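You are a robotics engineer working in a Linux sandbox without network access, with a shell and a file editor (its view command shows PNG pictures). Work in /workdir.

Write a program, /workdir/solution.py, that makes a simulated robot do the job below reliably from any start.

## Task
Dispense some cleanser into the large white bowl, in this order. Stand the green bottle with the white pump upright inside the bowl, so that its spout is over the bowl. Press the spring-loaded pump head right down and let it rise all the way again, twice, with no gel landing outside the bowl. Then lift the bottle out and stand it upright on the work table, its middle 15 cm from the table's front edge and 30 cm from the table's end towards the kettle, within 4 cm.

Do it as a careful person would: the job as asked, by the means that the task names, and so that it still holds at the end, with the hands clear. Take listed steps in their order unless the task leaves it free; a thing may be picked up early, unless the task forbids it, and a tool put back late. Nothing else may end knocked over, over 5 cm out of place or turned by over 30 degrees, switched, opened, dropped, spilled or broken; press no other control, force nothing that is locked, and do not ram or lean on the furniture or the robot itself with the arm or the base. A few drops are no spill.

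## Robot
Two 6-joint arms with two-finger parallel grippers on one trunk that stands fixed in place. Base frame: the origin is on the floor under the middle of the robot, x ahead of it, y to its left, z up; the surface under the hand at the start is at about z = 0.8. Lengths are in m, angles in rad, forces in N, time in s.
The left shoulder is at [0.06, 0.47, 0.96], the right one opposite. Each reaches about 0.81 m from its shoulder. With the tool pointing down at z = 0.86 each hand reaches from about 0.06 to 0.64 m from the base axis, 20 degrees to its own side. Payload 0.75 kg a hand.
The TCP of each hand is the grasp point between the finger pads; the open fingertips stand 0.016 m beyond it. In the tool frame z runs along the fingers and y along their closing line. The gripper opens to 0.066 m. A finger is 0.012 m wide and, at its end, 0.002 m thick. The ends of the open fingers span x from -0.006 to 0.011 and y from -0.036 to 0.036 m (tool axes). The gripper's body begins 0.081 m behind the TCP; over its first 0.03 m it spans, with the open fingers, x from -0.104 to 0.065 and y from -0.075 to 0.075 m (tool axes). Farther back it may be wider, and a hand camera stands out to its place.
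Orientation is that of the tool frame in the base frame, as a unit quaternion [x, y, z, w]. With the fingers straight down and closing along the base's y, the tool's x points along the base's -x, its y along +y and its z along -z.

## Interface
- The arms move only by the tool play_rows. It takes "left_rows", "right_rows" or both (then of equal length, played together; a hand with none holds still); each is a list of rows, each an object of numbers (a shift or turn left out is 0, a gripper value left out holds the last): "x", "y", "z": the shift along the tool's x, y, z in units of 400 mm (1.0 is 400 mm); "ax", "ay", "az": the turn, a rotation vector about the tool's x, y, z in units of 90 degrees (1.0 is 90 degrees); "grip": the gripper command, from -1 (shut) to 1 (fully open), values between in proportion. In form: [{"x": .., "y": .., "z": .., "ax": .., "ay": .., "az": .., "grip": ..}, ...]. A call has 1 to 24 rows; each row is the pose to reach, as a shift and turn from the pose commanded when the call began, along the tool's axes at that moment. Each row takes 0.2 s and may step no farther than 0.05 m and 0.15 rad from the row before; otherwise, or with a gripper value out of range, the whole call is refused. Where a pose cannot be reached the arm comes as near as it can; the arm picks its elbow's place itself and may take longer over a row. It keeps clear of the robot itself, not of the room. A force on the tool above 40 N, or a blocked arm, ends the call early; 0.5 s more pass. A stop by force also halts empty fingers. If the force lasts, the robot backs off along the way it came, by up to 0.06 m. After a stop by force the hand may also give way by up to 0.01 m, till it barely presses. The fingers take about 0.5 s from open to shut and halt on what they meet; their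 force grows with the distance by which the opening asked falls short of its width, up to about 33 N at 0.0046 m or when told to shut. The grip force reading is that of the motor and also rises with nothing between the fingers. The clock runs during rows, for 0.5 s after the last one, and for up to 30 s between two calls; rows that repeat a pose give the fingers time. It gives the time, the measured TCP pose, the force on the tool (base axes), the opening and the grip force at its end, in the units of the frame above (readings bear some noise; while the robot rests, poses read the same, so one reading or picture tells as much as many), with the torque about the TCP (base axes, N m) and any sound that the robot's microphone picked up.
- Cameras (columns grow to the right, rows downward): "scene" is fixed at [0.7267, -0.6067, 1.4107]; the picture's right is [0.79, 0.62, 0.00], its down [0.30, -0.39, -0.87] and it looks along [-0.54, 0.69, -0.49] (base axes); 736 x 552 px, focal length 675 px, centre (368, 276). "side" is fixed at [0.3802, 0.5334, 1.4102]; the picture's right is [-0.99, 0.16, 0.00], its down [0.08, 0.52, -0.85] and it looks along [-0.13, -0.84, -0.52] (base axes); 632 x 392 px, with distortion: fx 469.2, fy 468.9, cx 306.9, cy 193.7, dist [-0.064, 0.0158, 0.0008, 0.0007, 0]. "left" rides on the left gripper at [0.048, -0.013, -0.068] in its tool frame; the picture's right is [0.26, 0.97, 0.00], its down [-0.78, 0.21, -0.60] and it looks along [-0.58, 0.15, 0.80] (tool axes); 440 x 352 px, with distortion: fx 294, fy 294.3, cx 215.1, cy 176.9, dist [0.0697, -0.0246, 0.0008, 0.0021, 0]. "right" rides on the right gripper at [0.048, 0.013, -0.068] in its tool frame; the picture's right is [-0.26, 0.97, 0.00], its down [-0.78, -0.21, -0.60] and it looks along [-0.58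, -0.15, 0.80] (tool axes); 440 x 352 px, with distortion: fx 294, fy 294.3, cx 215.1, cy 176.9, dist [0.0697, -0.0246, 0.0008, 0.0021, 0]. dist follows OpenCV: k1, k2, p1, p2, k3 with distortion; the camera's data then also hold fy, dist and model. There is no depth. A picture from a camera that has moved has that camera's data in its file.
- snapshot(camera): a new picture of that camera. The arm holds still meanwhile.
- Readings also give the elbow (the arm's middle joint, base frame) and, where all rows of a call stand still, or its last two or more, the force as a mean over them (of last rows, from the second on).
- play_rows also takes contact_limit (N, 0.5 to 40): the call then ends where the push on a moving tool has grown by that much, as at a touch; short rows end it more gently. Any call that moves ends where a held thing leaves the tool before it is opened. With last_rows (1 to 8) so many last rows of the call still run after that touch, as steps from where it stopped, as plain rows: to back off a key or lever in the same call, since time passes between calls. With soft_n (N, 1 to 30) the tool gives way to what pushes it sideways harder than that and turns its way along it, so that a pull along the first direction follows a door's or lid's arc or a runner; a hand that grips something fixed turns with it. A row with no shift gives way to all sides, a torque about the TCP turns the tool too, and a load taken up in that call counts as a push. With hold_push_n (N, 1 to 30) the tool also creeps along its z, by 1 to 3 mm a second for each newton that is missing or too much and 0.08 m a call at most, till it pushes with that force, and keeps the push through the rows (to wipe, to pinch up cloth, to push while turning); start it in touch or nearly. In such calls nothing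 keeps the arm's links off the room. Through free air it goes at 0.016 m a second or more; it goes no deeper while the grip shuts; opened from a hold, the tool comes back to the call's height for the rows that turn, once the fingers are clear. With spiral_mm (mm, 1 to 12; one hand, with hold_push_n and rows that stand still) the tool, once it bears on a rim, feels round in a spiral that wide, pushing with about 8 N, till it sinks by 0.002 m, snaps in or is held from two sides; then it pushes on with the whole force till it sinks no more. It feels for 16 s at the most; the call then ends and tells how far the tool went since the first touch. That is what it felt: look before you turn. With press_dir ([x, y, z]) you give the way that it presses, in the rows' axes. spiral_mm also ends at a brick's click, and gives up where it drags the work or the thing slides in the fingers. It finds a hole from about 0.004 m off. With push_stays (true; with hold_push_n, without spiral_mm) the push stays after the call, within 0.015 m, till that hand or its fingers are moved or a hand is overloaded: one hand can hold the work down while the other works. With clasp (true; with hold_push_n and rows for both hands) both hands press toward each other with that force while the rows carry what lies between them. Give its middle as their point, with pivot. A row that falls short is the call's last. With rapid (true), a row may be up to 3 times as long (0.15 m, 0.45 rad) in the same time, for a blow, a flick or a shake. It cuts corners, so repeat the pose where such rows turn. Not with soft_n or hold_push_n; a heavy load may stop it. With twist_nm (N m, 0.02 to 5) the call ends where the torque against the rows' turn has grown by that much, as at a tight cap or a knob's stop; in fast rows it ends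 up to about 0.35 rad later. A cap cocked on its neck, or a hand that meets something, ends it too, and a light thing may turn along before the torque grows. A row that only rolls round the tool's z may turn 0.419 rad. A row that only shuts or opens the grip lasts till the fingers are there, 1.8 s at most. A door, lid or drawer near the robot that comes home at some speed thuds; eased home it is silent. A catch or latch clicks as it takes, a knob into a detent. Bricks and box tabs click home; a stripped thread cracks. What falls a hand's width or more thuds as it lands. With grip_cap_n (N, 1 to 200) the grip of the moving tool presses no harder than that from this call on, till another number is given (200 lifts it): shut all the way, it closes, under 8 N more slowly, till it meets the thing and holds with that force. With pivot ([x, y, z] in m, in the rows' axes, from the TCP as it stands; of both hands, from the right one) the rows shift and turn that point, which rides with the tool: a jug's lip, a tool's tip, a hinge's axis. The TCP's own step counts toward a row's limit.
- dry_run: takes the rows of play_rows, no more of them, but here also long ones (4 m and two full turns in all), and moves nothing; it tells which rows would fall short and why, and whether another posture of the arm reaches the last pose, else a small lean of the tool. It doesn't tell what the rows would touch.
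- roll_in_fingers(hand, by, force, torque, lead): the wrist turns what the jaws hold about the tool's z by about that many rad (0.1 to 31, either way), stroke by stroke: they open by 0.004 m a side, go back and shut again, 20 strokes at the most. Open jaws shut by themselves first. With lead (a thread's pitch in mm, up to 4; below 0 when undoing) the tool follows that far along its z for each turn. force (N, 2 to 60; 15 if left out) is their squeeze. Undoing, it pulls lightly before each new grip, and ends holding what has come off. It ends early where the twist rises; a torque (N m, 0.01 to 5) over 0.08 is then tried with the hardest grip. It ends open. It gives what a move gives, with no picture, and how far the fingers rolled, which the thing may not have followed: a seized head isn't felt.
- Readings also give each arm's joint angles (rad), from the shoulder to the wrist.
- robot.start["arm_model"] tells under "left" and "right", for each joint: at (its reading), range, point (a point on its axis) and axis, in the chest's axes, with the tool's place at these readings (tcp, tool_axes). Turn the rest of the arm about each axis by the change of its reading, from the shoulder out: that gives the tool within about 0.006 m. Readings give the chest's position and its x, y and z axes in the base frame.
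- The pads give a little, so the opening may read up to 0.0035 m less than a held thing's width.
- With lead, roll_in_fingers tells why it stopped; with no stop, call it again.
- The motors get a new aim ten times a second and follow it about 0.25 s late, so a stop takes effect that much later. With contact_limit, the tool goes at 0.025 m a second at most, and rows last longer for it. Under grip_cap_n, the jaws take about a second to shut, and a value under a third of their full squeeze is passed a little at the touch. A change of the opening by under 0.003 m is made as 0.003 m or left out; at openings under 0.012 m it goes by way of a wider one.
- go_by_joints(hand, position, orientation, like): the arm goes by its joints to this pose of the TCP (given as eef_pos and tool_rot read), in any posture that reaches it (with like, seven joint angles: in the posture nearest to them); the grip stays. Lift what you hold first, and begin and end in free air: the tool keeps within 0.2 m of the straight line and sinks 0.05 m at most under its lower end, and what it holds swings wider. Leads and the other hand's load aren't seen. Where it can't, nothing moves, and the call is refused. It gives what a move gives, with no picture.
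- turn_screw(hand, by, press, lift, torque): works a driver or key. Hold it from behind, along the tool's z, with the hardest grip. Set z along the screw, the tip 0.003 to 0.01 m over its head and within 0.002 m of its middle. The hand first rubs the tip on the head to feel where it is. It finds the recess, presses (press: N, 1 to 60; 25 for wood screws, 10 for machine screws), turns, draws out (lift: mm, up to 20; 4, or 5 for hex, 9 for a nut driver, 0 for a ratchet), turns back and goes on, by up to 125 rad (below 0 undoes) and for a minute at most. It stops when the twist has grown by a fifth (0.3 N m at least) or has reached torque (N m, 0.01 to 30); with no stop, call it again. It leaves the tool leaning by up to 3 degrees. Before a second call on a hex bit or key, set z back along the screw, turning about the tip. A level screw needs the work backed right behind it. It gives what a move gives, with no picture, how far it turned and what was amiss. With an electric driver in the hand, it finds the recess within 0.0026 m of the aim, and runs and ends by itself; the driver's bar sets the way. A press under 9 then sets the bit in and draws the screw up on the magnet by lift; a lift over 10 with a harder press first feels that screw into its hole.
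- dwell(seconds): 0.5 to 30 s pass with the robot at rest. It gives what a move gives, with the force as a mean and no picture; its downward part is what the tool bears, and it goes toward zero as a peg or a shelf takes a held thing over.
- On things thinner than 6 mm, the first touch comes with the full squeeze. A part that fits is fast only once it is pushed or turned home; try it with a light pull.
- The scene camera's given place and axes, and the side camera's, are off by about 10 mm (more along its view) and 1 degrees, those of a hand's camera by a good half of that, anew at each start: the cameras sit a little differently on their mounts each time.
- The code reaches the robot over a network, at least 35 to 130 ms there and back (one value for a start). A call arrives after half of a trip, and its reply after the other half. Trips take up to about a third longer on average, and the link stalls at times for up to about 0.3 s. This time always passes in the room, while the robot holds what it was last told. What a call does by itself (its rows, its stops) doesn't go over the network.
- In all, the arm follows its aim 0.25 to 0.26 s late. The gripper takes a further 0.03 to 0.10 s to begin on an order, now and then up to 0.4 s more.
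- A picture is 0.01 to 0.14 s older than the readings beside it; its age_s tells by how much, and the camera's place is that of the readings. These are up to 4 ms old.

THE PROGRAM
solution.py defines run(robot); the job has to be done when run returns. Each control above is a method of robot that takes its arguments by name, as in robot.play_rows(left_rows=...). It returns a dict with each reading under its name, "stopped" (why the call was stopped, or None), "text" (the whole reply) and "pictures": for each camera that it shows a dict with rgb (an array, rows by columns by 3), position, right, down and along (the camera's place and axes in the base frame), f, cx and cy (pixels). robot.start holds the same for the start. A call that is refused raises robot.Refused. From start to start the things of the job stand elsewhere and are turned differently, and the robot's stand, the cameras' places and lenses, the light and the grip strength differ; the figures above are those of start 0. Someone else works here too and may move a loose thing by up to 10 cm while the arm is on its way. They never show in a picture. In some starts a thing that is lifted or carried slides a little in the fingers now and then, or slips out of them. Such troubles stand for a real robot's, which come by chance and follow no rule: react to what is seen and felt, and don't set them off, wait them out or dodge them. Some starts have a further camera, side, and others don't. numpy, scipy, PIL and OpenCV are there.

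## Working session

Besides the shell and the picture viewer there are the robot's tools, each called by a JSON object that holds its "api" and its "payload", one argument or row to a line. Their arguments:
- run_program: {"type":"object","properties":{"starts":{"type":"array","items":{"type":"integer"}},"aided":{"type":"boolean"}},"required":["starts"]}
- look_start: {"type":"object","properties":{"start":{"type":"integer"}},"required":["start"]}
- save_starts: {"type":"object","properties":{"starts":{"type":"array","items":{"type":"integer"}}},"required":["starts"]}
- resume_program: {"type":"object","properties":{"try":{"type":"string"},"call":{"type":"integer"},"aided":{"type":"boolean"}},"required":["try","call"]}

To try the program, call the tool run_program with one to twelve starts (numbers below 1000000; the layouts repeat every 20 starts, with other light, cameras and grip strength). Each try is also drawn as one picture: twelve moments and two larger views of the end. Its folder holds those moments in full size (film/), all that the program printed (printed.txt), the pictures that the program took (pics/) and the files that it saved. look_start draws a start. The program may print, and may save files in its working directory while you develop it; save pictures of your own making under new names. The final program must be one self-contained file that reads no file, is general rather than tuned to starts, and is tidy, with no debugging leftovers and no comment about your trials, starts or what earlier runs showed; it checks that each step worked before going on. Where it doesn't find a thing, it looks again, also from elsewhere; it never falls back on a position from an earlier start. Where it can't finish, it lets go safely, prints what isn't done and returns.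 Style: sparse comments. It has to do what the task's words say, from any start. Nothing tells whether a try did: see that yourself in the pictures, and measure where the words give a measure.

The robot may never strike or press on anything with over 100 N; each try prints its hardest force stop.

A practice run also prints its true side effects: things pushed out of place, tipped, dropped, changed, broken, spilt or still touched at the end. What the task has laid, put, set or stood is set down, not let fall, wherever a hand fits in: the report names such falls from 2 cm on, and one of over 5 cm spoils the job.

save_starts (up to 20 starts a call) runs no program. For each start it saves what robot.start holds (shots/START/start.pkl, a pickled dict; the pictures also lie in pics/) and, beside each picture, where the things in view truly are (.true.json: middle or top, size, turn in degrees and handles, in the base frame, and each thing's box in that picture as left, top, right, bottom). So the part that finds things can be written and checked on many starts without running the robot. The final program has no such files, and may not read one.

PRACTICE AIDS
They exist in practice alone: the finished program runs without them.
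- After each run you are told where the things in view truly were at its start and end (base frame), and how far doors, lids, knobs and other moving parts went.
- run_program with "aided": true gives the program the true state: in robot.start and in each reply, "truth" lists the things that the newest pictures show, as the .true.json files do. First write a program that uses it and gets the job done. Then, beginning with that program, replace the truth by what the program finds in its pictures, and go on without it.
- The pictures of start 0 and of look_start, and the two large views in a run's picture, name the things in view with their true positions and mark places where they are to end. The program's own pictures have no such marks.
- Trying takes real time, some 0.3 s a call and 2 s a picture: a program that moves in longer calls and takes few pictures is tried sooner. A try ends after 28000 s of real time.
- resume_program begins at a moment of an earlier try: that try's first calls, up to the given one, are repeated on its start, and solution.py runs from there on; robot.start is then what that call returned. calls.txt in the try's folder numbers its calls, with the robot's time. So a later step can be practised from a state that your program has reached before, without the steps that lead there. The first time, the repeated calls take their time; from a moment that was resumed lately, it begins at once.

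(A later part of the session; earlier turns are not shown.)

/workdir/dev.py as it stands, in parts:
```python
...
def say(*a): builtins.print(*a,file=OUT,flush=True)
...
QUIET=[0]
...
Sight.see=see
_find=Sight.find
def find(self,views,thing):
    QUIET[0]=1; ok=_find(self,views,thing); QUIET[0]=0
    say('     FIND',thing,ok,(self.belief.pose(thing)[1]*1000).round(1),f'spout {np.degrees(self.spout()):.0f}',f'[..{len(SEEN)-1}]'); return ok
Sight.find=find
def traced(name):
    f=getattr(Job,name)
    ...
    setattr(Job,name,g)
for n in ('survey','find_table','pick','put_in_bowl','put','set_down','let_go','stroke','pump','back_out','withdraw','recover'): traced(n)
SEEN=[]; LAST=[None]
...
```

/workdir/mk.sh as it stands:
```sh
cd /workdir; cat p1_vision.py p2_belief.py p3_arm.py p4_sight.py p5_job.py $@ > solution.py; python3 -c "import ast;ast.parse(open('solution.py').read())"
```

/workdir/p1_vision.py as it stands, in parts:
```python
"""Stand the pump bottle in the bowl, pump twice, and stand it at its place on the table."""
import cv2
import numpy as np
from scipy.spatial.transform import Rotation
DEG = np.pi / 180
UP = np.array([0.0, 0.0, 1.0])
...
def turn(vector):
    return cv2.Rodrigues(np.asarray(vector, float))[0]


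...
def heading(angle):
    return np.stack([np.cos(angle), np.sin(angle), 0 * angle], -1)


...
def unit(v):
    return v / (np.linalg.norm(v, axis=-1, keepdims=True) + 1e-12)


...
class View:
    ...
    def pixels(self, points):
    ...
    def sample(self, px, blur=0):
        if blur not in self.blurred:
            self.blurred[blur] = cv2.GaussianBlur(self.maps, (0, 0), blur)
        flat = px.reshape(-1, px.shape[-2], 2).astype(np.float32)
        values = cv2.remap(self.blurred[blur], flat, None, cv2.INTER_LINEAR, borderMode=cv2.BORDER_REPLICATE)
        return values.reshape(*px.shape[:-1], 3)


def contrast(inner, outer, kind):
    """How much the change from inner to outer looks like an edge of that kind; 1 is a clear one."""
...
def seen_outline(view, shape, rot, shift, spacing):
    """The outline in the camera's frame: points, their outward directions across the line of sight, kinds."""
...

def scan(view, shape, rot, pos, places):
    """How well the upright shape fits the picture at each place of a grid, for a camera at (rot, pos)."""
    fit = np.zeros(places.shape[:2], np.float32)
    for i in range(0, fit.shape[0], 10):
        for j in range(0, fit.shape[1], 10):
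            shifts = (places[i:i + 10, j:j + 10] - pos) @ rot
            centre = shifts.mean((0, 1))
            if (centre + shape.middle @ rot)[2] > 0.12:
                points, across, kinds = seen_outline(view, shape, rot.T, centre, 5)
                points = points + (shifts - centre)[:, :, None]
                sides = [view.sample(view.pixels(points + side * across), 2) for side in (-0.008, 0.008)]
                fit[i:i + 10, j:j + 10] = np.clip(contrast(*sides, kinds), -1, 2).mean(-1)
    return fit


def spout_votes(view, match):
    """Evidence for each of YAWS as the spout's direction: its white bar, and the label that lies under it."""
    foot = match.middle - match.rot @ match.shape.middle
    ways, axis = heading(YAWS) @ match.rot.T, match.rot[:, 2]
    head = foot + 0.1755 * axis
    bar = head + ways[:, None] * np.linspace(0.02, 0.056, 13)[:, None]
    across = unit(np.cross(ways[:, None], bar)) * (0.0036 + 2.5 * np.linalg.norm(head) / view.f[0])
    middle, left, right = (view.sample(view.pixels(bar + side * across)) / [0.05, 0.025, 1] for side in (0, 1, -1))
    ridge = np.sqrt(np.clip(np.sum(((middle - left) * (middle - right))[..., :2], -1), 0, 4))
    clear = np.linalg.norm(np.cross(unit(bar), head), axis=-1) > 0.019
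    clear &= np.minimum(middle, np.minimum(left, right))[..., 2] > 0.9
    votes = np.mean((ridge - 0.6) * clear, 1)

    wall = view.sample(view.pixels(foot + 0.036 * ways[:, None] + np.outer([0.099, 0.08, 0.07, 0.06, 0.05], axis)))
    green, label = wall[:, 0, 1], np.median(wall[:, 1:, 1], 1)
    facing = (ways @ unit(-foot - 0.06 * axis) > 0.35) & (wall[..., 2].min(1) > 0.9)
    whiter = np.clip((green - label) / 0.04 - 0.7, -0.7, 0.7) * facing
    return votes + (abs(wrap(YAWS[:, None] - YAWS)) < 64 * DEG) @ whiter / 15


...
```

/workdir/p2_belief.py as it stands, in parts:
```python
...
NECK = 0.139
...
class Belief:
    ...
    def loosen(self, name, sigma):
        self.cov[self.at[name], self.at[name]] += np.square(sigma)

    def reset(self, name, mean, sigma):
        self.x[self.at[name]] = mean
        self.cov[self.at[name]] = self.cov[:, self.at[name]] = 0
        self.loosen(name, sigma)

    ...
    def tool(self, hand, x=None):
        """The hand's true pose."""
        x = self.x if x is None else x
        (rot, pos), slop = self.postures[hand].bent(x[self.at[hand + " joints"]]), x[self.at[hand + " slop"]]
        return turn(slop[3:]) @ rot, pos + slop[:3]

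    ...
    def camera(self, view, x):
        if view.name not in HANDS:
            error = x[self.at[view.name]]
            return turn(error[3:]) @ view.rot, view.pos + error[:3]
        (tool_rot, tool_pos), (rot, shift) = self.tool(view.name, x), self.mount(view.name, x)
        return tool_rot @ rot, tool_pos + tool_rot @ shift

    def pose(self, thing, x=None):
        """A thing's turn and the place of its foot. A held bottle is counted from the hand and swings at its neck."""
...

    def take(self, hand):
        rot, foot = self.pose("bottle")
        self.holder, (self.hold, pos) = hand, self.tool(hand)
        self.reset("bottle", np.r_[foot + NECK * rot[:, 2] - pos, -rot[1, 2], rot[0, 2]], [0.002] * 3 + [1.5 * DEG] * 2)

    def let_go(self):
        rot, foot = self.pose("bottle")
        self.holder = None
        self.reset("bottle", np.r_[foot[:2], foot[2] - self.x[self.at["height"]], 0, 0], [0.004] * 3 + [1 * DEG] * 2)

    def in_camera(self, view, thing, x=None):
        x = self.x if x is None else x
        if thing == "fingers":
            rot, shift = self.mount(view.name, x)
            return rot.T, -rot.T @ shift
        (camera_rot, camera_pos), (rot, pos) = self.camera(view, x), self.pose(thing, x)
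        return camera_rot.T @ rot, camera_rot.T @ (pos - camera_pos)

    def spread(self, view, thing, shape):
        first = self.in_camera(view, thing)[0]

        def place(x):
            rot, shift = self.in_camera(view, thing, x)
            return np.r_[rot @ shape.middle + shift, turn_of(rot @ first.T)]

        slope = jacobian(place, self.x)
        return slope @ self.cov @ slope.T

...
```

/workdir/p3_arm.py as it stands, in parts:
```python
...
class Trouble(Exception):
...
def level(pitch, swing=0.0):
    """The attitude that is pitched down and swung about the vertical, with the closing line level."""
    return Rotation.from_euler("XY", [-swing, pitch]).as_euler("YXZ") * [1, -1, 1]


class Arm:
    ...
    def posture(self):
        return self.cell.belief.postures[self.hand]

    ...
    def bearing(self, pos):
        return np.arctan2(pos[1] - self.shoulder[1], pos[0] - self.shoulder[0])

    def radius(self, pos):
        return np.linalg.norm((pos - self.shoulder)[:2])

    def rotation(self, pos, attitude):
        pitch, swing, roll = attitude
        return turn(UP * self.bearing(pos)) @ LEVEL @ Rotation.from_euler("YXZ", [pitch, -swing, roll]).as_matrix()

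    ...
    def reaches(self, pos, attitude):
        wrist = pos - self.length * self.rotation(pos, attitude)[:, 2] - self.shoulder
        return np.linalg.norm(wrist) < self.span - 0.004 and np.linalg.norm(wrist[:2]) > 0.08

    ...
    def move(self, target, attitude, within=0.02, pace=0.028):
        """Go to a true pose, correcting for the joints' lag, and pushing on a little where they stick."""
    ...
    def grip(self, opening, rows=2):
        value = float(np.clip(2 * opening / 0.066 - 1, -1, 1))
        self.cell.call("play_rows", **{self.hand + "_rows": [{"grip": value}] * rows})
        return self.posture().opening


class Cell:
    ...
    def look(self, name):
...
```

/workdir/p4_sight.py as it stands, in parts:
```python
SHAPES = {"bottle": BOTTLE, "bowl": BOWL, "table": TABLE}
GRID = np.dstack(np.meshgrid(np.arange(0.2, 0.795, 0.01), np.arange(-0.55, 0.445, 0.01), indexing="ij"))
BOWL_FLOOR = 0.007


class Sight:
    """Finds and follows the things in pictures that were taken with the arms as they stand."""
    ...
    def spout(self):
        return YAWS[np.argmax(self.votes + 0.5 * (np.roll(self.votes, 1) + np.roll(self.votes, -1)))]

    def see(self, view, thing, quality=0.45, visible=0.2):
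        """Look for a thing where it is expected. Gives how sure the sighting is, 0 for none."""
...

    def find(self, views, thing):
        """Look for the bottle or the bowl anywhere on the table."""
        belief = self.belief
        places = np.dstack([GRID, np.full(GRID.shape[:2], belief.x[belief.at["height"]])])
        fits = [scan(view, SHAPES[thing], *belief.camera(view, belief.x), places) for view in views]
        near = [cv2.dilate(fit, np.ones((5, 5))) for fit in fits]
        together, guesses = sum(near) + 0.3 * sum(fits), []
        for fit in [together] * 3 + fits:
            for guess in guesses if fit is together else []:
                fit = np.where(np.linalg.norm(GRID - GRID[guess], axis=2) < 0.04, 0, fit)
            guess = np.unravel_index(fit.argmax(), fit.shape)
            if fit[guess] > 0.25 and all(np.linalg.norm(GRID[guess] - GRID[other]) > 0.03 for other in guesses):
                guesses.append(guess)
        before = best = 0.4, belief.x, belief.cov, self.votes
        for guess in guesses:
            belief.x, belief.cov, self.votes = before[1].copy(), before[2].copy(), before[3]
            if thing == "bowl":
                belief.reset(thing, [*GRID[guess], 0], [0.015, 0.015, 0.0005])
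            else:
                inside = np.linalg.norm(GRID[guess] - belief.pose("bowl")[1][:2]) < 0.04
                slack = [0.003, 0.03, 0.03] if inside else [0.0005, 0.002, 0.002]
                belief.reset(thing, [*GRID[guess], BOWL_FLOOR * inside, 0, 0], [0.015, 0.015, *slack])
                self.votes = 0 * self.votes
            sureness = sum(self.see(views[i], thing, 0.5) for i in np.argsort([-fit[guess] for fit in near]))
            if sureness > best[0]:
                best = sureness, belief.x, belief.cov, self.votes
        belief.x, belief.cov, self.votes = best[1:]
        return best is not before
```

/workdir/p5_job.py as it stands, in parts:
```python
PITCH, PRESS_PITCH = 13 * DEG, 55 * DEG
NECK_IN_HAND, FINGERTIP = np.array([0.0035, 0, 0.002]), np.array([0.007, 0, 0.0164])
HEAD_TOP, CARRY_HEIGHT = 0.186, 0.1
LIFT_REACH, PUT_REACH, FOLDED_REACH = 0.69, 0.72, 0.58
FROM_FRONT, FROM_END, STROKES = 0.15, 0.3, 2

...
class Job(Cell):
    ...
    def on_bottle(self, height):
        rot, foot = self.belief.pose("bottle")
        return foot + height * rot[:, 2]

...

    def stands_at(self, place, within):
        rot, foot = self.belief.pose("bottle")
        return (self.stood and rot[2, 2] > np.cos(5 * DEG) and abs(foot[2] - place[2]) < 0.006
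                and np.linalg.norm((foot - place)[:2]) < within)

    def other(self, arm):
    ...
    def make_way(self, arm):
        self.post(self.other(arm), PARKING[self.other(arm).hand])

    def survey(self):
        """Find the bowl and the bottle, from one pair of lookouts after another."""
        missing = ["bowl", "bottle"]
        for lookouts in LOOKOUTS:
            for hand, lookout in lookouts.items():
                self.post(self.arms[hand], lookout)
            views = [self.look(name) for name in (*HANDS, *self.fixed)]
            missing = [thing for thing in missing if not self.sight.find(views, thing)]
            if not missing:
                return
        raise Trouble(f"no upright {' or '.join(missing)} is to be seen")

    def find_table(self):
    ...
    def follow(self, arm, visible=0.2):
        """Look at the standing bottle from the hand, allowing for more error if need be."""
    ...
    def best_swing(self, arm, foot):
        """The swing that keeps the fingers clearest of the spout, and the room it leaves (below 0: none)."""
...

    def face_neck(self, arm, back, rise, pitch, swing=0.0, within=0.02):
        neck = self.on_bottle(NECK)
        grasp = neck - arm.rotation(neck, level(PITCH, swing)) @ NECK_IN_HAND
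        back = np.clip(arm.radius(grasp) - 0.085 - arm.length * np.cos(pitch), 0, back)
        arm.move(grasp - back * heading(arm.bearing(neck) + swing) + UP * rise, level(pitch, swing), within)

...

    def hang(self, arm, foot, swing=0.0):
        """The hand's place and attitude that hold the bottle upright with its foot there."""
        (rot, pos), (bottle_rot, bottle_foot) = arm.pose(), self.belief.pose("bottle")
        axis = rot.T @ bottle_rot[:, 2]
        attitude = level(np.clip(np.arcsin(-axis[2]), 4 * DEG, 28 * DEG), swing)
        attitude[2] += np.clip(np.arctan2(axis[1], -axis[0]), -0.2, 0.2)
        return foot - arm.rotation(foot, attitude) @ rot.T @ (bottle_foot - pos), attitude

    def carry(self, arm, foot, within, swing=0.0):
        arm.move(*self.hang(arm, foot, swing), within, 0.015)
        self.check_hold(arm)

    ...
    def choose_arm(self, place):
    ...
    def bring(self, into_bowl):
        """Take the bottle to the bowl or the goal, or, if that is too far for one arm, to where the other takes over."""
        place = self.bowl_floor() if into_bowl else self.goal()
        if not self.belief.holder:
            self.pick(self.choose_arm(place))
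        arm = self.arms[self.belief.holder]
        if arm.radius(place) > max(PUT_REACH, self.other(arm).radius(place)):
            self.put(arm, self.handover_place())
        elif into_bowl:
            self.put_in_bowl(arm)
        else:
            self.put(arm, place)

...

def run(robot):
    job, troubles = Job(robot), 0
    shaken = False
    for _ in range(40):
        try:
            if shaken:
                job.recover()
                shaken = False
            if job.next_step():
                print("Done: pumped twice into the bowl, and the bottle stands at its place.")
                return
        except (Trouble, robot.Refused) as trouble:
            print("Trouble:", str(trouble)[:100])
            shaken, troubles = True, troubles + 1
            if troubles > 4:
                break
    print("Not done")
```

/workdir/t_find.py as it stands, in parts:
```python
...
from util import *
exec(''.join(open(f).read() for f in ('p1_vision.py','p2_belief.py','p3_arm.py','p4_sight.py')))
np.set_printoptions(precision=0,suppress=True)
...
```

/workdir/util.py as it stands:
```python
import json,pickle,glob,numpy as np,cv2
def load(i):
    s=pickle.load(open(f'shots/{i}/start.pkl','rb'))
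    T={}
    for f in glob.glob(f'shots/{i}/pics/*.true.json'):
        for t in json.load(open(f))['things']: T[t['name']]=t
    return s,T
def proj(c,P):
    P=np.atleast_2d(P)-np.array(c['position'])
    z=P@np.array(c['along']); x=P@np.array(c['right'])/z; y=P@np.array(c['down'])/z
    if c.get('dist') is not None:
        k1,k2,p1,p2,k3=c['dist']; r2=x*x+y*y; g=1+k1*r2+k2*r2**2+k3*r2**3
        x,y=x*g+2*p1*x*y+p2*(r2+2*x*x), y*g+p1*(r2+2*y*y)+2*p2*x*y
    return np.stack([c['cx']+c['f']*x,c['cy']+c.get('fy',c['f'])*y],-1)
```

View /workdir/v/seen.jpg

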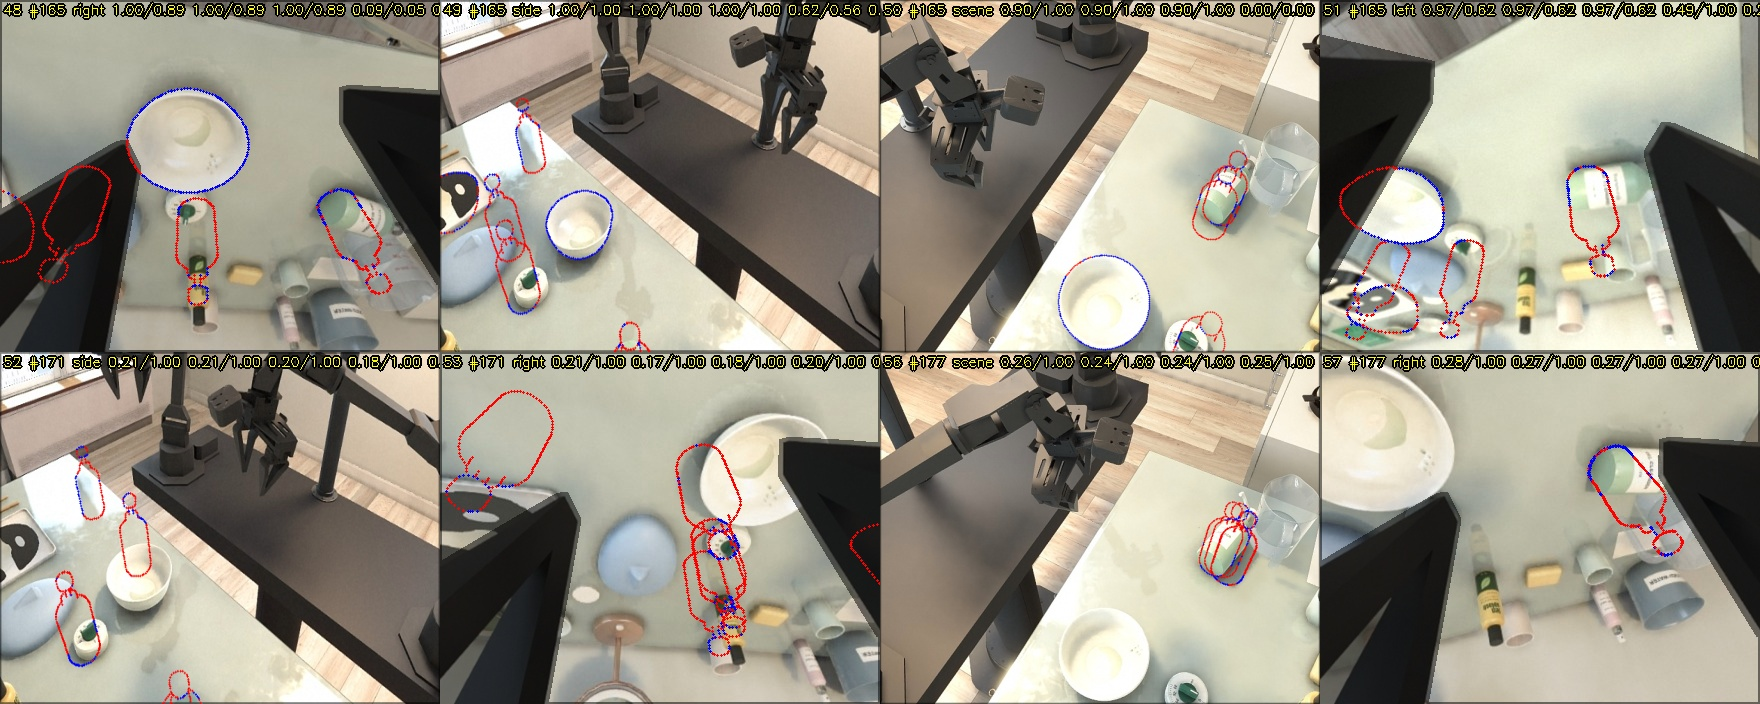

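```bash
cd /workdir && python3 - <<'E'
s=open('p1_vision.py').read()
old=s[s.index("def scan("):s.index("def spout_votes(")]
new='''def scan(view, shape, rot, pos, places, tilt):
    """How well the tilted shape fits the picture at each place of a grid, for a camera at (rot, pos)."""
    fit = np.zeros(places.shape[:2], np.float32)
    for i in range(0, fit.shape[0], 10):
        for j in range(0, fit.shape[1], 10):
            shifts = (places[i:i + 10, j:j + 10] - pos) @ rot
            centre = shifts.mean((0, 1))
            middle = centre + rot.T @ tilt @ shape.middle
            if middle[2] > 0.12 and (abs(middle[:2]) < middle[2] * view.centre / view.f + 0.15).all():
                points, across, kinds = seen_outline(view, shape, rot.T @ tilt, centre, 5)
                points = points + (shifts - centre)[:, :, None]
                sides = [view.sample(view.pixels(points + side * across), 2) for side in (-0.008, 0.008)]
                fit[i:i + 10, j:j + 10] = np.clip(contrast(*sides, kinds), -1, 2).mean(-1)
    return fit


'''
s=s.replace(old,new); open('p1_vision.py','w').write(s)

s=open('p2_belief.py').read()
old=s[s.index("    def take("):s.index("    def in_camera(")]
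new='''    def take(self, hand):
        (rot, foot), (tool_rot, tool_pos) = self.pose("bottle"), self.tool(hand)
        self.holder, self.hold = hand, rot.T @ tool_rot
        self.reset("bottle", np.r_[rot.T @ (foot - tool_pos) + NECK * UP, 0, 0], [0.002] * 3 + [1.5 * DEG] * 2)

    def let_go(self):
        rot, foot = self.pose("bottle")
        self.holder = None
        self.reset("bottle", np.r_[foot[:2], foot[2] - self.x[self.at["height"]], 0, 0], [0.004] * 3 + [1 * DEG] * 2)

'''
s=s.replace(old,new); open('p2_belief.py','w').write(s)

s=open('p4_sight.py').read()
old=s[s.index("    def find("):]
new='''    def choose(self, views, thing, guesses, least=0.4):
        """Keep the guess, a mean and a spread of the thing's state, that the pictures bear out best, if any."""
        belief = self.belief
        before = best = least, belief.x, belief.cov, self.votes
        for mean, sigma in guesses:
            belief.x, belief.cov, self.votes = before[1].copy(), before[2].copy(), before[3] * (thing != "bottle")
            belief.reset(thing, mean, sigma)
            shown = [belief.shown(view, thing, SHAPES[thing]) for view in views]
            sureness = sum(self.see(views[i], thing, 0.5, 0.2) for i in np.argsort(shown)[::-1])
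            if sureness > best[0]:
                best = sureness, belief.x, belief.cov, self.votes
        belief.x, belief.cov, self.votes = best[1:]
        return best is not before

    def scans(self, views, thing, offset=(0, 0, 0), tilt=np.eye(3)):
        """How well the thing fits at each place of the grid: in all the pictures together, and in each."""
        belief = self.belief
        places = np.dstack([GRID, np.full(GRID.shape[:2], belief.x[belief.at["height"]])]) + offset
        fits = [scan(view, SHAPES[thing], *belief.camera(view, belief.x), places, tilt) for view in views]
        return sum(cv2.dilate(fit, np.ones((5, 5))) + 0.3 * fit for fit in fits), fits

    def find(self, views, thing):
        """Look for the bottle or the bowl standing anywhere on the table."""
        together, fits = self.scans(views, thing)
        places = []
        for fit in [together] * 3 + fits:
            for place in places if fit is together else []:
                fit = np.where(np.linalg.norm(GRID - place, axis=2) < 0.04, 0, fit)
            if fit.max() > 0.25 and all(np.linalg.norm(peak(fit) - place) > 0.03 for place in places):
                places.append(peak(fit))
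        guesses = []
        for place in places:
            if thing == "bowl":
                guesses.append(([*place, 0], [0.015, 0.015, 0.0005]))
            elif np.linalg.norm(place - self.belief.pose("bowl")[1][:2]) < 0.04:
                guesses.append(([*place, BOWL_FLOOR, 0, 0], [0.015, 0.015, 0.003, 0.03, 0.03]))
            else:
                guesses.append(([*place, 0, 0, 0], [0.015, 0.015, 0.0005, 0.002, 0.002]))
        return self.choose(views, thing, guesses)

    def find_fallen(self, views):
        """Look for the bottle lying on the table or leaning in the bowl."""
        lying, leaning = [], []
        for way in heading(np.radians(np.arange(0, 360, 15))):
            tilt = np.cross(UP, way) * np.pi / 2
            fit = self.scans(views, "bottle", BOTTLE_RADIUS * UP - 0.07 * way, turn(tilt))[0]
            neck = peak(fit) + (NECK - 0.07) * way[:2]
            lying.append((fit.max(), [*neck, BOTTLE_RADIUS - NECK, *tilt[:2]]))
        for way in heading(np.radians(np.arange(0, 360, 30))):
            neck = self.belief.pose("bowl")[1] * [1, 1, 0] + 0.075 * way + (0.125 - NECK) * UP
            leaning.append([*neck, *(np.cross(UP, way)[:2] * 50 * DEG)])
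        lying = [(mean, [0.015, 0.015, 0.004, 0.12, 0.12]) for _, mean in sorted(lying, reverse=True)[:6]]
        leaning = [(mean, [0.018, 0.018, 0.012, 0.2, 0.2]) for mean in leaning]
        return self.choose(views, "bottle", lying, 0.5) or self.choose(views, "bottle", leaning, 0.5)
'''
s=s.replace(old,new)
s=s.replace("BOWL_FLOOR = 0.007\n",'''BOWL_FLOOR, BOWL_RIM, BOTTLE_RADIUS = 0.007, 0.066, 0.036


def peak(fit):
    return GRID[np.unravel_index(fit.argmax(), fit.shape)]
''')
open('p4_sight.py','w').write(s)

s=open('p2_belief.py').read()
s=s.replace('''    def spread(self''','''    def shown(self, view, thing, shape):
        """The share of the thing's outline that should be in sight."""
        points = seen_outline(view, shape, *self.in_camera(view, thing), 8)[0]
        return view.sample(view.pixels(points)[None])[0, :, 2].mean()

    def spread(self''')
open('p2_belief.py','w').write(s)
E
grep -n "argsort(\[-fit" p4_sight.py; cat t_find.py
```

```text
import sys,time
from util import *
exec(''.join(open(f).read() for f in ('p1_vision.py','p2_belief.py','p3_arm.py','p4_sight.py')))
np.set_printoptions(precision=0,suppress=True)
for i in eval(sys.argv[1]):
    s,T=load(i); b=Belief(s); S=Sight(b); t0=time.time()
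    V=[View(n,p) for n,p in s['pictures'].items() if len(sys.argv)<3 or n in sys.argv[2]]
    for v in V:
        if v.name in HANDS:
            b.fuse(v,'fingers',b.search(v,'fingers',finger_shape(b.postures[v.name].opening))); hide_fingers(v,*b.in_camera(v,'fingers'),b.postures[v.name].opening)
    o=[]
    for n,k in (('bowl','splash bowl'),('bottle','cleanser bottle')):
        ok=S.find(V,n); o.append((n,k,ok,S.sureness))
    tb=[(v.name,round(S.see(v,'table',.6,.3),2)) for v in V]
    t=T['work table'].get('top') or T['work table']['centre']; c=np.array([t[0]-.378,t[1]+.659])
    print(i,*[f"{n} {ok} {su:.2f} {(b.pose(n)[1][:2]-T[k]['centre'][:2])*1000}" for n,k,ok,su in o],'yaw %.0f'%np.degrees(wrap(S.spout()-np.radians(T['cleanser bottle']['yaw']))),'table',(b.pose('table')[1][:2]-c)*1000,*[f'{n}:{q}' for n,q in tb if q],'%.0fs'%(time.time()-t0),flush=True)
```

```bash
cd /workdir && python3 - <<'E'
s=open('p2_belief.py').read()
old=s[s.index("    def shown("):s.index("    def spread(")]
s=s.replace(old,''); open('p2_belief.py','w').write(s)
s=open('p4_sight.py').read()
s=s.replace('''            shown = [belief.shown(view, thing, SHAPES[thing]) for view in views]
            sureness = sum(self.see(views[i], thing, 0.5, 0.2) for i in np.argsort(shown)[::-1])
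''','''            tilt, foot = belief.pose(thing)
            fits = [scan(view, SHAPES[thing], *belief.camera(view, belief.x), foot + NEARBY, tilt) for view in views]
            sureness = sum(self.see(views[i], thing, 0.5, visible) for i in np.argsort(-np.max(fits, (1, 2))))
''').replace("def choose(self, views, thing, guesses, least=0.4):","def choose(self, views, thing, guesses, least=0.4, visible=0.2):")
s=s.replace("BOWL_FLOOR, BOWL_RIM","NEARBY = np.dstack([*np.mgrid[-2:3, -2:3] * 0.01, np.zeros((5, 5))])\nBOWL_FLOOR, BOWL_RIM")
open('p4_sight.py','w').write(s)

s=open('p5_job.py').read()
s=s.replace('''            missing = [thing for thing in missing if not self.sight.find(views, thing)]
            if not missing:
                return
        raise Trouble(f"no upright {' or '.join(missing)} is to be seen")
''','''            missing = [thing for thing in missing if not self.sight.find(views, thing)]
            if not missing or (missing == ["bottle"] and self.sight.find_fallen(views)):
                return
        raise Trouble(f"no {' or '.join(missing)} is to be seen")
''')
old=s[s.index("    def face_neck("):s.index("    def hang(")]
new='''    def face_neck(self, arm, attitude, back, within=0.02, rise=0.0):
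        """Bring the hand before the neck, this far back from it, square to the bottle's axis."""
        neck, axis = self.on_bottle(NECK), self.belief.pose("bottle")[0][:, 2]
        rot = arm.rotation(neck, attitude)
        way = unit(rot[:, 2] - axis * (rot[:, 2] @ axis))
        if self.upright():
            back = np.clip(arm.radius(neck) - 0.085 - arm.length * np.cos(attitude[0]), 0, back)
        arm.move(neck - rot @ NECK_IN_HAND - back * way + rise * UP, attitude, within)

    def take_neck(self, arm, attitude):
        """Close in on the neck with a look after every step, and grip it."""
        self.face_neck(arm, attitude, 0.09, 0.008)
        self.follow(arm)
        arm.grip(0.048)
        for back, within in ((0.05, 0.003), (0.02, 0.003), (0, 0.0018)):
            self.face_neck(arm, attitude, back, within)
            self.follow(arm)
        if not 0.022 < arm.grip(0, 3) < 0.034:
            raise Trouble("the fingers missed the neck")
        self.belief.take(arm.hand)
        self.stood = False
        self.check_hold(arm)

    def pick(self, arm):
        self.make_way(arm)
        self.face_neck(arm, level(45 * DEG), 0.16, rise=0.07)
        arm.grip(0.066)
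        self.follow(arm)
        self.face_neck(arm, level(22 * DEG), 0.12, rise=0.015)
        self.follow(arm)
        swing, room = self.best_swing(arm, self.place("bottle"))
        if room < 0:
            raise Trouble(f"the {arm.hand} hand can't get past the spout")
        self.take_neck(arm, level(PITCH, swing))
        foot = self.place("bottle")
        inward = -heading(arm.bearing(foot))
        if arm.radius(foot) > LIFT_REACH + 0.01:
            self.carry(arm, foot + inward * (arm.radius(foot) - LIFT_REACH + 0.02) + UP * 0.005, 0.015, swing)
        foot = self.place("bottle") * [1, 1, 0] + UP * (foot[2] + CARRY_HEIGHT)
        self.carry(arm, foot, 0.015, swing)
        if swing:
            self.carry(arm, foot + inward * max(0.0, arm.radius(foot) - FOLDED_REACH), 0.02)

    def fallen_grasp(self):
        """The arm and attitude for the fallen bottle's neck: square to it, clear of table and bowl, well in reach."""
        neck, axis, bowl = self.on_bottle(NECK), self.belief.pose("bottle")[0][:, 2], self.place("bowl")
        options = []
        for arm, around, along in product(self.arms.values(), range(-180, 180, 8), (-10, 4, 16, 30)):
            way = turn(axis * around * DEG) @ unit(np.cross(axis, np.cross(axis, UP)))
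            rot = np.stack([-axis, np.cross(axis, way), way], 1) @ turn([0, along * DEG, 0])
            pitch, swing, roll = attitude = np.clip(arm.attitude(neck, rot), -170 * DEG, 170 * DEG)
            points = neck + HAND_POINTS @ rot.T - bowl
            room = np.min(points[:, 2] - BOWL_RIM * (np.linalg.norm(points[:, :2], axis=1) < 0.09))
            if arm.reaches(neck - 0.05 * way, attitude) and arm.reaches(neck + 0.005 * way, attitude):
                cost = (abs(along - 4) * DEG + 0.5 * abs(pitch - 55 * DEG) + abs(swing) + 0.1 * abs(roll)
                        + 60 * max(0.015 - room, 0) + 10 * max(arm.radius(neck) - FOLDED_REACH, 0))
                options.append((cost, arm, attitude))
        if not options:
            raise Trouble("the fallen bottle is out of reach")
        return min(options, key=lambda option: option[0])[1:]

    def pick_fallen(self):
        """Take the fallen bottle by the neck, lift it and turn it upright."""
        arm, attitude = self.fallen_grasp()
        self.make_way(arm)
        height = self.place("table")[2] + NECK + CARRY_HEIGHT
        self.face_neck(arm, attitude, 0.12, rise=0.06)
        self.follow(arm)
        self.take_neck(arm, attitude)
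        pos = arm.pose()[1]
        pos = pos - heading(arm.bearing(pos)) * np.clip(arm.radius(pos) - 0.5, 0, 0.12)
        arm.move(np.r_[pos[:2], height], attitude, 0.03, 0.012)
        self.check_hold(arm)
        arm.move(np.r_[pos[:2], height], level(PITCH), 0.03, 0.012)
        self.check_hold(arm)

    def check_hold(self, arm):
        """Measure anew how the bottle hangs in the fingers; it may have slid or swung about the closing line."""
        view = self.look(arm.hand)
        if arm.posture().opening < 0.003:
            raise Trouble("the bottle has slipped out")
        for slide in (0.001, 0.006):
            self.belief.loosen("bottle", [0.6 * slide, 0.6 * slide, slide, 12 * slide, 12 * slide])
            if self.sight.see(view, "bottle", visible=0.12):
                return
        state, line = self.belief.x[self.belief.at["bottle"]], self.belief.hold[:2, 1]
        guesses = [(state + np.r_[0, 0, 0, line * angle * DEG], [0.004] * 3 + [0.1] * 2) for angle in range(-60, 61, 15)]
        if not self.sight.choose([view], "bottle", guesses, 0.04, 0.12):
            raise Trouble("the bottle has left its place in the fingers")

'''
s=s.replace(old,new)
s=s.replace('''    def stands_at(self, place, within):
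        rot, foot = self.belief.pose("bottle")
        return (self.stood and rot[2, 2] > np.cos(5 * DEG) and abs(foot[2] - place[2]) < 0.006
                and np.linalg.norm((foot - place)[:2]) < within)
''','''    def upright(self, within=15 * DEG):
        return self.belief.pose("bottle")[0][2, 2] > np.cos(within)

    def stands_at(self, place, within):
        gap = self.place("bottle") - place
        return self.stood and self.upright(5 * DEG) and abs(gap[2]) < 0.006 and np.linalg.norm(gap[:2]) < within
''')
s=s.replace('''        if not self.belief.holder:
            self.pick(self.choose_arm(place))
''','''        if not self.belief.holder and self.upright():
            self.pick(self.choose_arm(place))
        elif not self.belief.holder:
            self.pick_fallen()
''')
s=s.replace("4 * DEG, 28 * DEG), swing)","4 * DEG, 55 * DEG), swing)")
s=s.replace("FROM_FRONT, FROM_END, STROKES",'''HAND_POINTS = np.array([(x * share, y * share, z) for z, share in ((0.016, 0.3), (-0.03, 0.6), (-0.081, 1), (-0.15, 1))
                        for x in (-0.1, -0.02, 0.065) for y in (-0.075, 0, 0.075)])
FROM_FRONT, FROM_END, STROKES''',1)
open('p5_job.py','w').write(s)
s=open('p1_vision.py').read()
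s=s.replace("import cv2\n","from itertools import product\n\nimport cv2\n"); open('p1_vision.py','w').write(s)

s=open('dev.py').read()
s=s.replace("'pick','put_in_bowl'","'pick','pick_fallen','take_neck','put_in_bowl'")
s=s.replace('''_find=Sight.find
def find(self,views,thing):
    QUIET[0]=1; ok=_find(self,views,thing); QUIET[0]=0
    say('     FIND',thing,ok,(self.belief.pose(thing)[1]*1000).round(1),f'spout {np.degrees(self.spout()):.0f}',f'[..{len(SEEN)-1}]'); return ok
Sight.find=find
''','''_find=Sight.choose
def find(self,views,thing,*a):
    QUIET[0]=1; ok=_find(self,views,thing,*a); QUIET[0]=0
    say('     FIND',thing,len(a[0]),ok,(self.belief.pose(thing)[1]*1000).round(1),self.belief.pose(thing)[0][:,2].round(2),f'spout {np.degrees(self.spout()):.0f}',f'[..{len(SEEN)-1}]'); return ok
Sight.choose=find
''')
s=s.replace("def run(robot):\n    try:","def run(robot):\n    if 'RESUME' in globals(): RESUME(robot)\n    try:")
open('dev.py','w').write(s)
E
cat > mkres.py <<'E'
import pickle,sys
start,LOG=pickle.load(open(f'runs/{sys.argv[1]}/log.pkl','rb')); e=LOG[int(sys.argv[2])-1]
base={k:v for k,v in e.items() if k not in('truth','args','text','control')}; base['arm_model']=start['arm_model']
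open('res.py','w').write(f'''
def RESUME(robot):
    s=dict({base!r}); s['pictures']={{}}
    for n in ('left','right','scene','side'):
        try: s['pictures'].update(robot.snapshot(camera=n)['pictures'])
        except robot.Refused: pass
    robot.start=s
    _init=Job.__init__
    def init(self,robot):
        _init(self,robot); self.strokes={sys.argv[3]}
    Job.__init__=init
''')
E
python3 mkres.py 015_start32 159 2; sh mk.sh dev.py res.py; sed -i 's/,S.sureness))/,0))/' t_find.py; python3 t_find.py "range(0,20,3)"
```

```text
0 bowl True 0.00 [-6.  1.] bottle True 0.00 [-6.  0.] yaw -3 table [-5.  0.] scene:0.7 left:0.41 17s
3 bowl True 0.00 [16.  5.] bottle True 0.00 [14.  3.] yaw -1 table [12.  3.] left:0.41 side:0.7 16s
6 bowl True 0.00 [-1.  2.] bottle True 0.00 [1. 1.] yaw 0 table [ 3. -3.] scene:0.28 side:0.7 17s
9 bowl True 0.00 [-15.  -4.] bottle True 0.00 [-16.  -5.] yaw 3 table [-16. -10.] scene:0.7 left:0.54 side:0.3 19s
12 bowl True 0.00 [2. 4.] bottle True 0.00 [3. 2.] yaw -1 table [  5. -62.] scene:0.34 15s
15 bowl True 0.00 [6. 2.] bottle True 0.00 [ 4. -1.] yaw 2 table [-120. -109.] scene:0.37 side:0.31 14s
18 bowl True 0.00 [-11.  -0.] bottle True 0.00 [-9. -3.] yaw -3 table [-68. 136.] scene:0.27 side:0.32 8s
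```

{"api": "resume_program", "payload": {
  "try": "015_start32",
  "call": 159,
  "aided": true
}}

```text
start 32: the program crashed; ended at 392 s after 91 calls; force stops 2, the hardest at 40 N; side effects: cleanser is still touched; cleanser pump is still touched; picture: runs/017_start32/film.png
truly, at the start (base frame, m): cleanser bottle middle [0.533, -0.002, 0.871], turned 49.0 degrees; splash bowl middle [0.44, -0.184, 0.833], turned -81.0 degrees; cleanser pump middle [0.539, 0.004, 0.975], slid to -0.0 (shut 0.0, open 0.013); work table top [0.658, -0.269, 0.8], turned -180.0 degrees; timer dial middle [0.605, -0.165, 0.837], turned to 0.0 degrees (shut 0.0, open 180.0); wind-up timer middle [0.605, -0.165, 0.814], turned -90.0 degrees
truly, at the end (base frame, m): cleanser bottle middle [0.513, 0.228, 0.949], turned 143.0 degrees; splash bowl middle [0.44, -0.184, 0.833], turned -81.0 degrees; cleanser pump middle [0.515, 0.283, 1.038], slid to -0.0 (shut 0.0, open 0.013); work table top [0.658, -0.269, 0.8], turned -180.0 degrees; measuring jug middle [0.692, 0.233, 0.872], turned -76.0 degrees; folded paper tissue middle [0.802, 0.285, 0.8], its own corners [[0.844, 0.382, 0.8], [0.844, 0.382, 0.801], [0.851, 0.192, 0.801], [0.851, 0.192, 0.8]], 53% lying open; dosing cup middle [0.795, 0.12, 0.835], turned 180.0 degrees
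truly, parts that move: cleanser pump slides from 0 (shut) to 13 (open) mm: -0 at the start, -0 to 13 on the way, -0 at the end; timer dial turns from 0 (shut) to 180 (open) degrees: 0 at the start, 0 to 0 on the way, 0 at the end; work table brush drawer slides from 0 (shut) to 328 (open) mm: 0 at the start, 0 to 0 on the way, 0 at the end; mist pump slides from 0 (shut) to 6 (open) mm: -0 at the start, -0 to -0 on the way, -0 at the end
Trouble: the left hand was stopped
Trouble: the left hand was stopped
Traceback (most recent call last):
  File "solution.py", line 1147, in run
    try: _run(robot)
         ~~~~^^^^^^^
  File "solution.py", line 1081, in run
    if job.next_step():
       ~~~~~~~~~~~~~^^
  File "solution.py", line 1066, in next_step
    self.bring(self.strokes < STROKES)
    ~~~~~~~~~~^^^^^^^^^^^^^^^^^^^^^^^^
  File "solution.py", line 1016, in bring
    self.pick_fallen()
    ~~~~~~~~~~~~~~~~^^
  File "solution.py", line 1133, in g
    say('==',name); return f(self,*a,**k)
                           ~^^^^^^^^^^^^^
  File "solution.py", line 866, in pick_fallen
    self.check_hold(arm)
    ~~~~~~~~~~~~~~~^^^^^
  File "solution.py", line 881, in check_hold
    if not self.sight.choose([view], "bottle", guesses, 0.04, 0.12):
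           ~~~~~~~~~~~~~~~~~^^^^^^^^^^^^^^^^^^^^^^^^^^^^^^^^^^^^^^^
  File "solution.py", line 1127, in find
    QUIET[0]=1; ok=_find(self,views,thing,*a); QUIET[0]=0
                   ~~~~~^^^^^^^^^^^^^^^^^^^^^
  File "solution.py", line 640, in choose
    sureness = sum(self.see(views[i], thing, 0.5, visible) for i in np.argsort(-np.max(fits, (1, 2))))
  File "solution.py", line 640, in <genexpr>
    sureness = sum(self.see(views[i], thing, 0.5, visible) for i in np.argsort(-np.max(fits, (1, 2))))
                   ~~~~~~~~^^^^^^^^^^^^^^^^^^^^^^^^^^^^^^^
  File "solution.py", line 1116, in see
    s=_see(self,view,thing,*a,**k); m=LAST[0]; b=self.belief
  File "solution.py", line 624, in see
    match = self.belief.search(view, thing, SHAPES[thing])
  File "solution.py", line 439, in search
    return search(view, shape, self.in_camera(view, thing), spread, count)
  File "solution.py", line 1139, in search
    m=LAST[0]=_search(view,shape,*a,**k)
              ~~~~~~~^^^^^^^^^^^^^^^^^^^
  File "solution.py", line 207, in search
    points, across, kinds = points[pick], across[pick], kinds[pick]
                            ~~~~~~^^^^^^
IndexError: index 0 is out of bounds for axis 0 with size 0
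```

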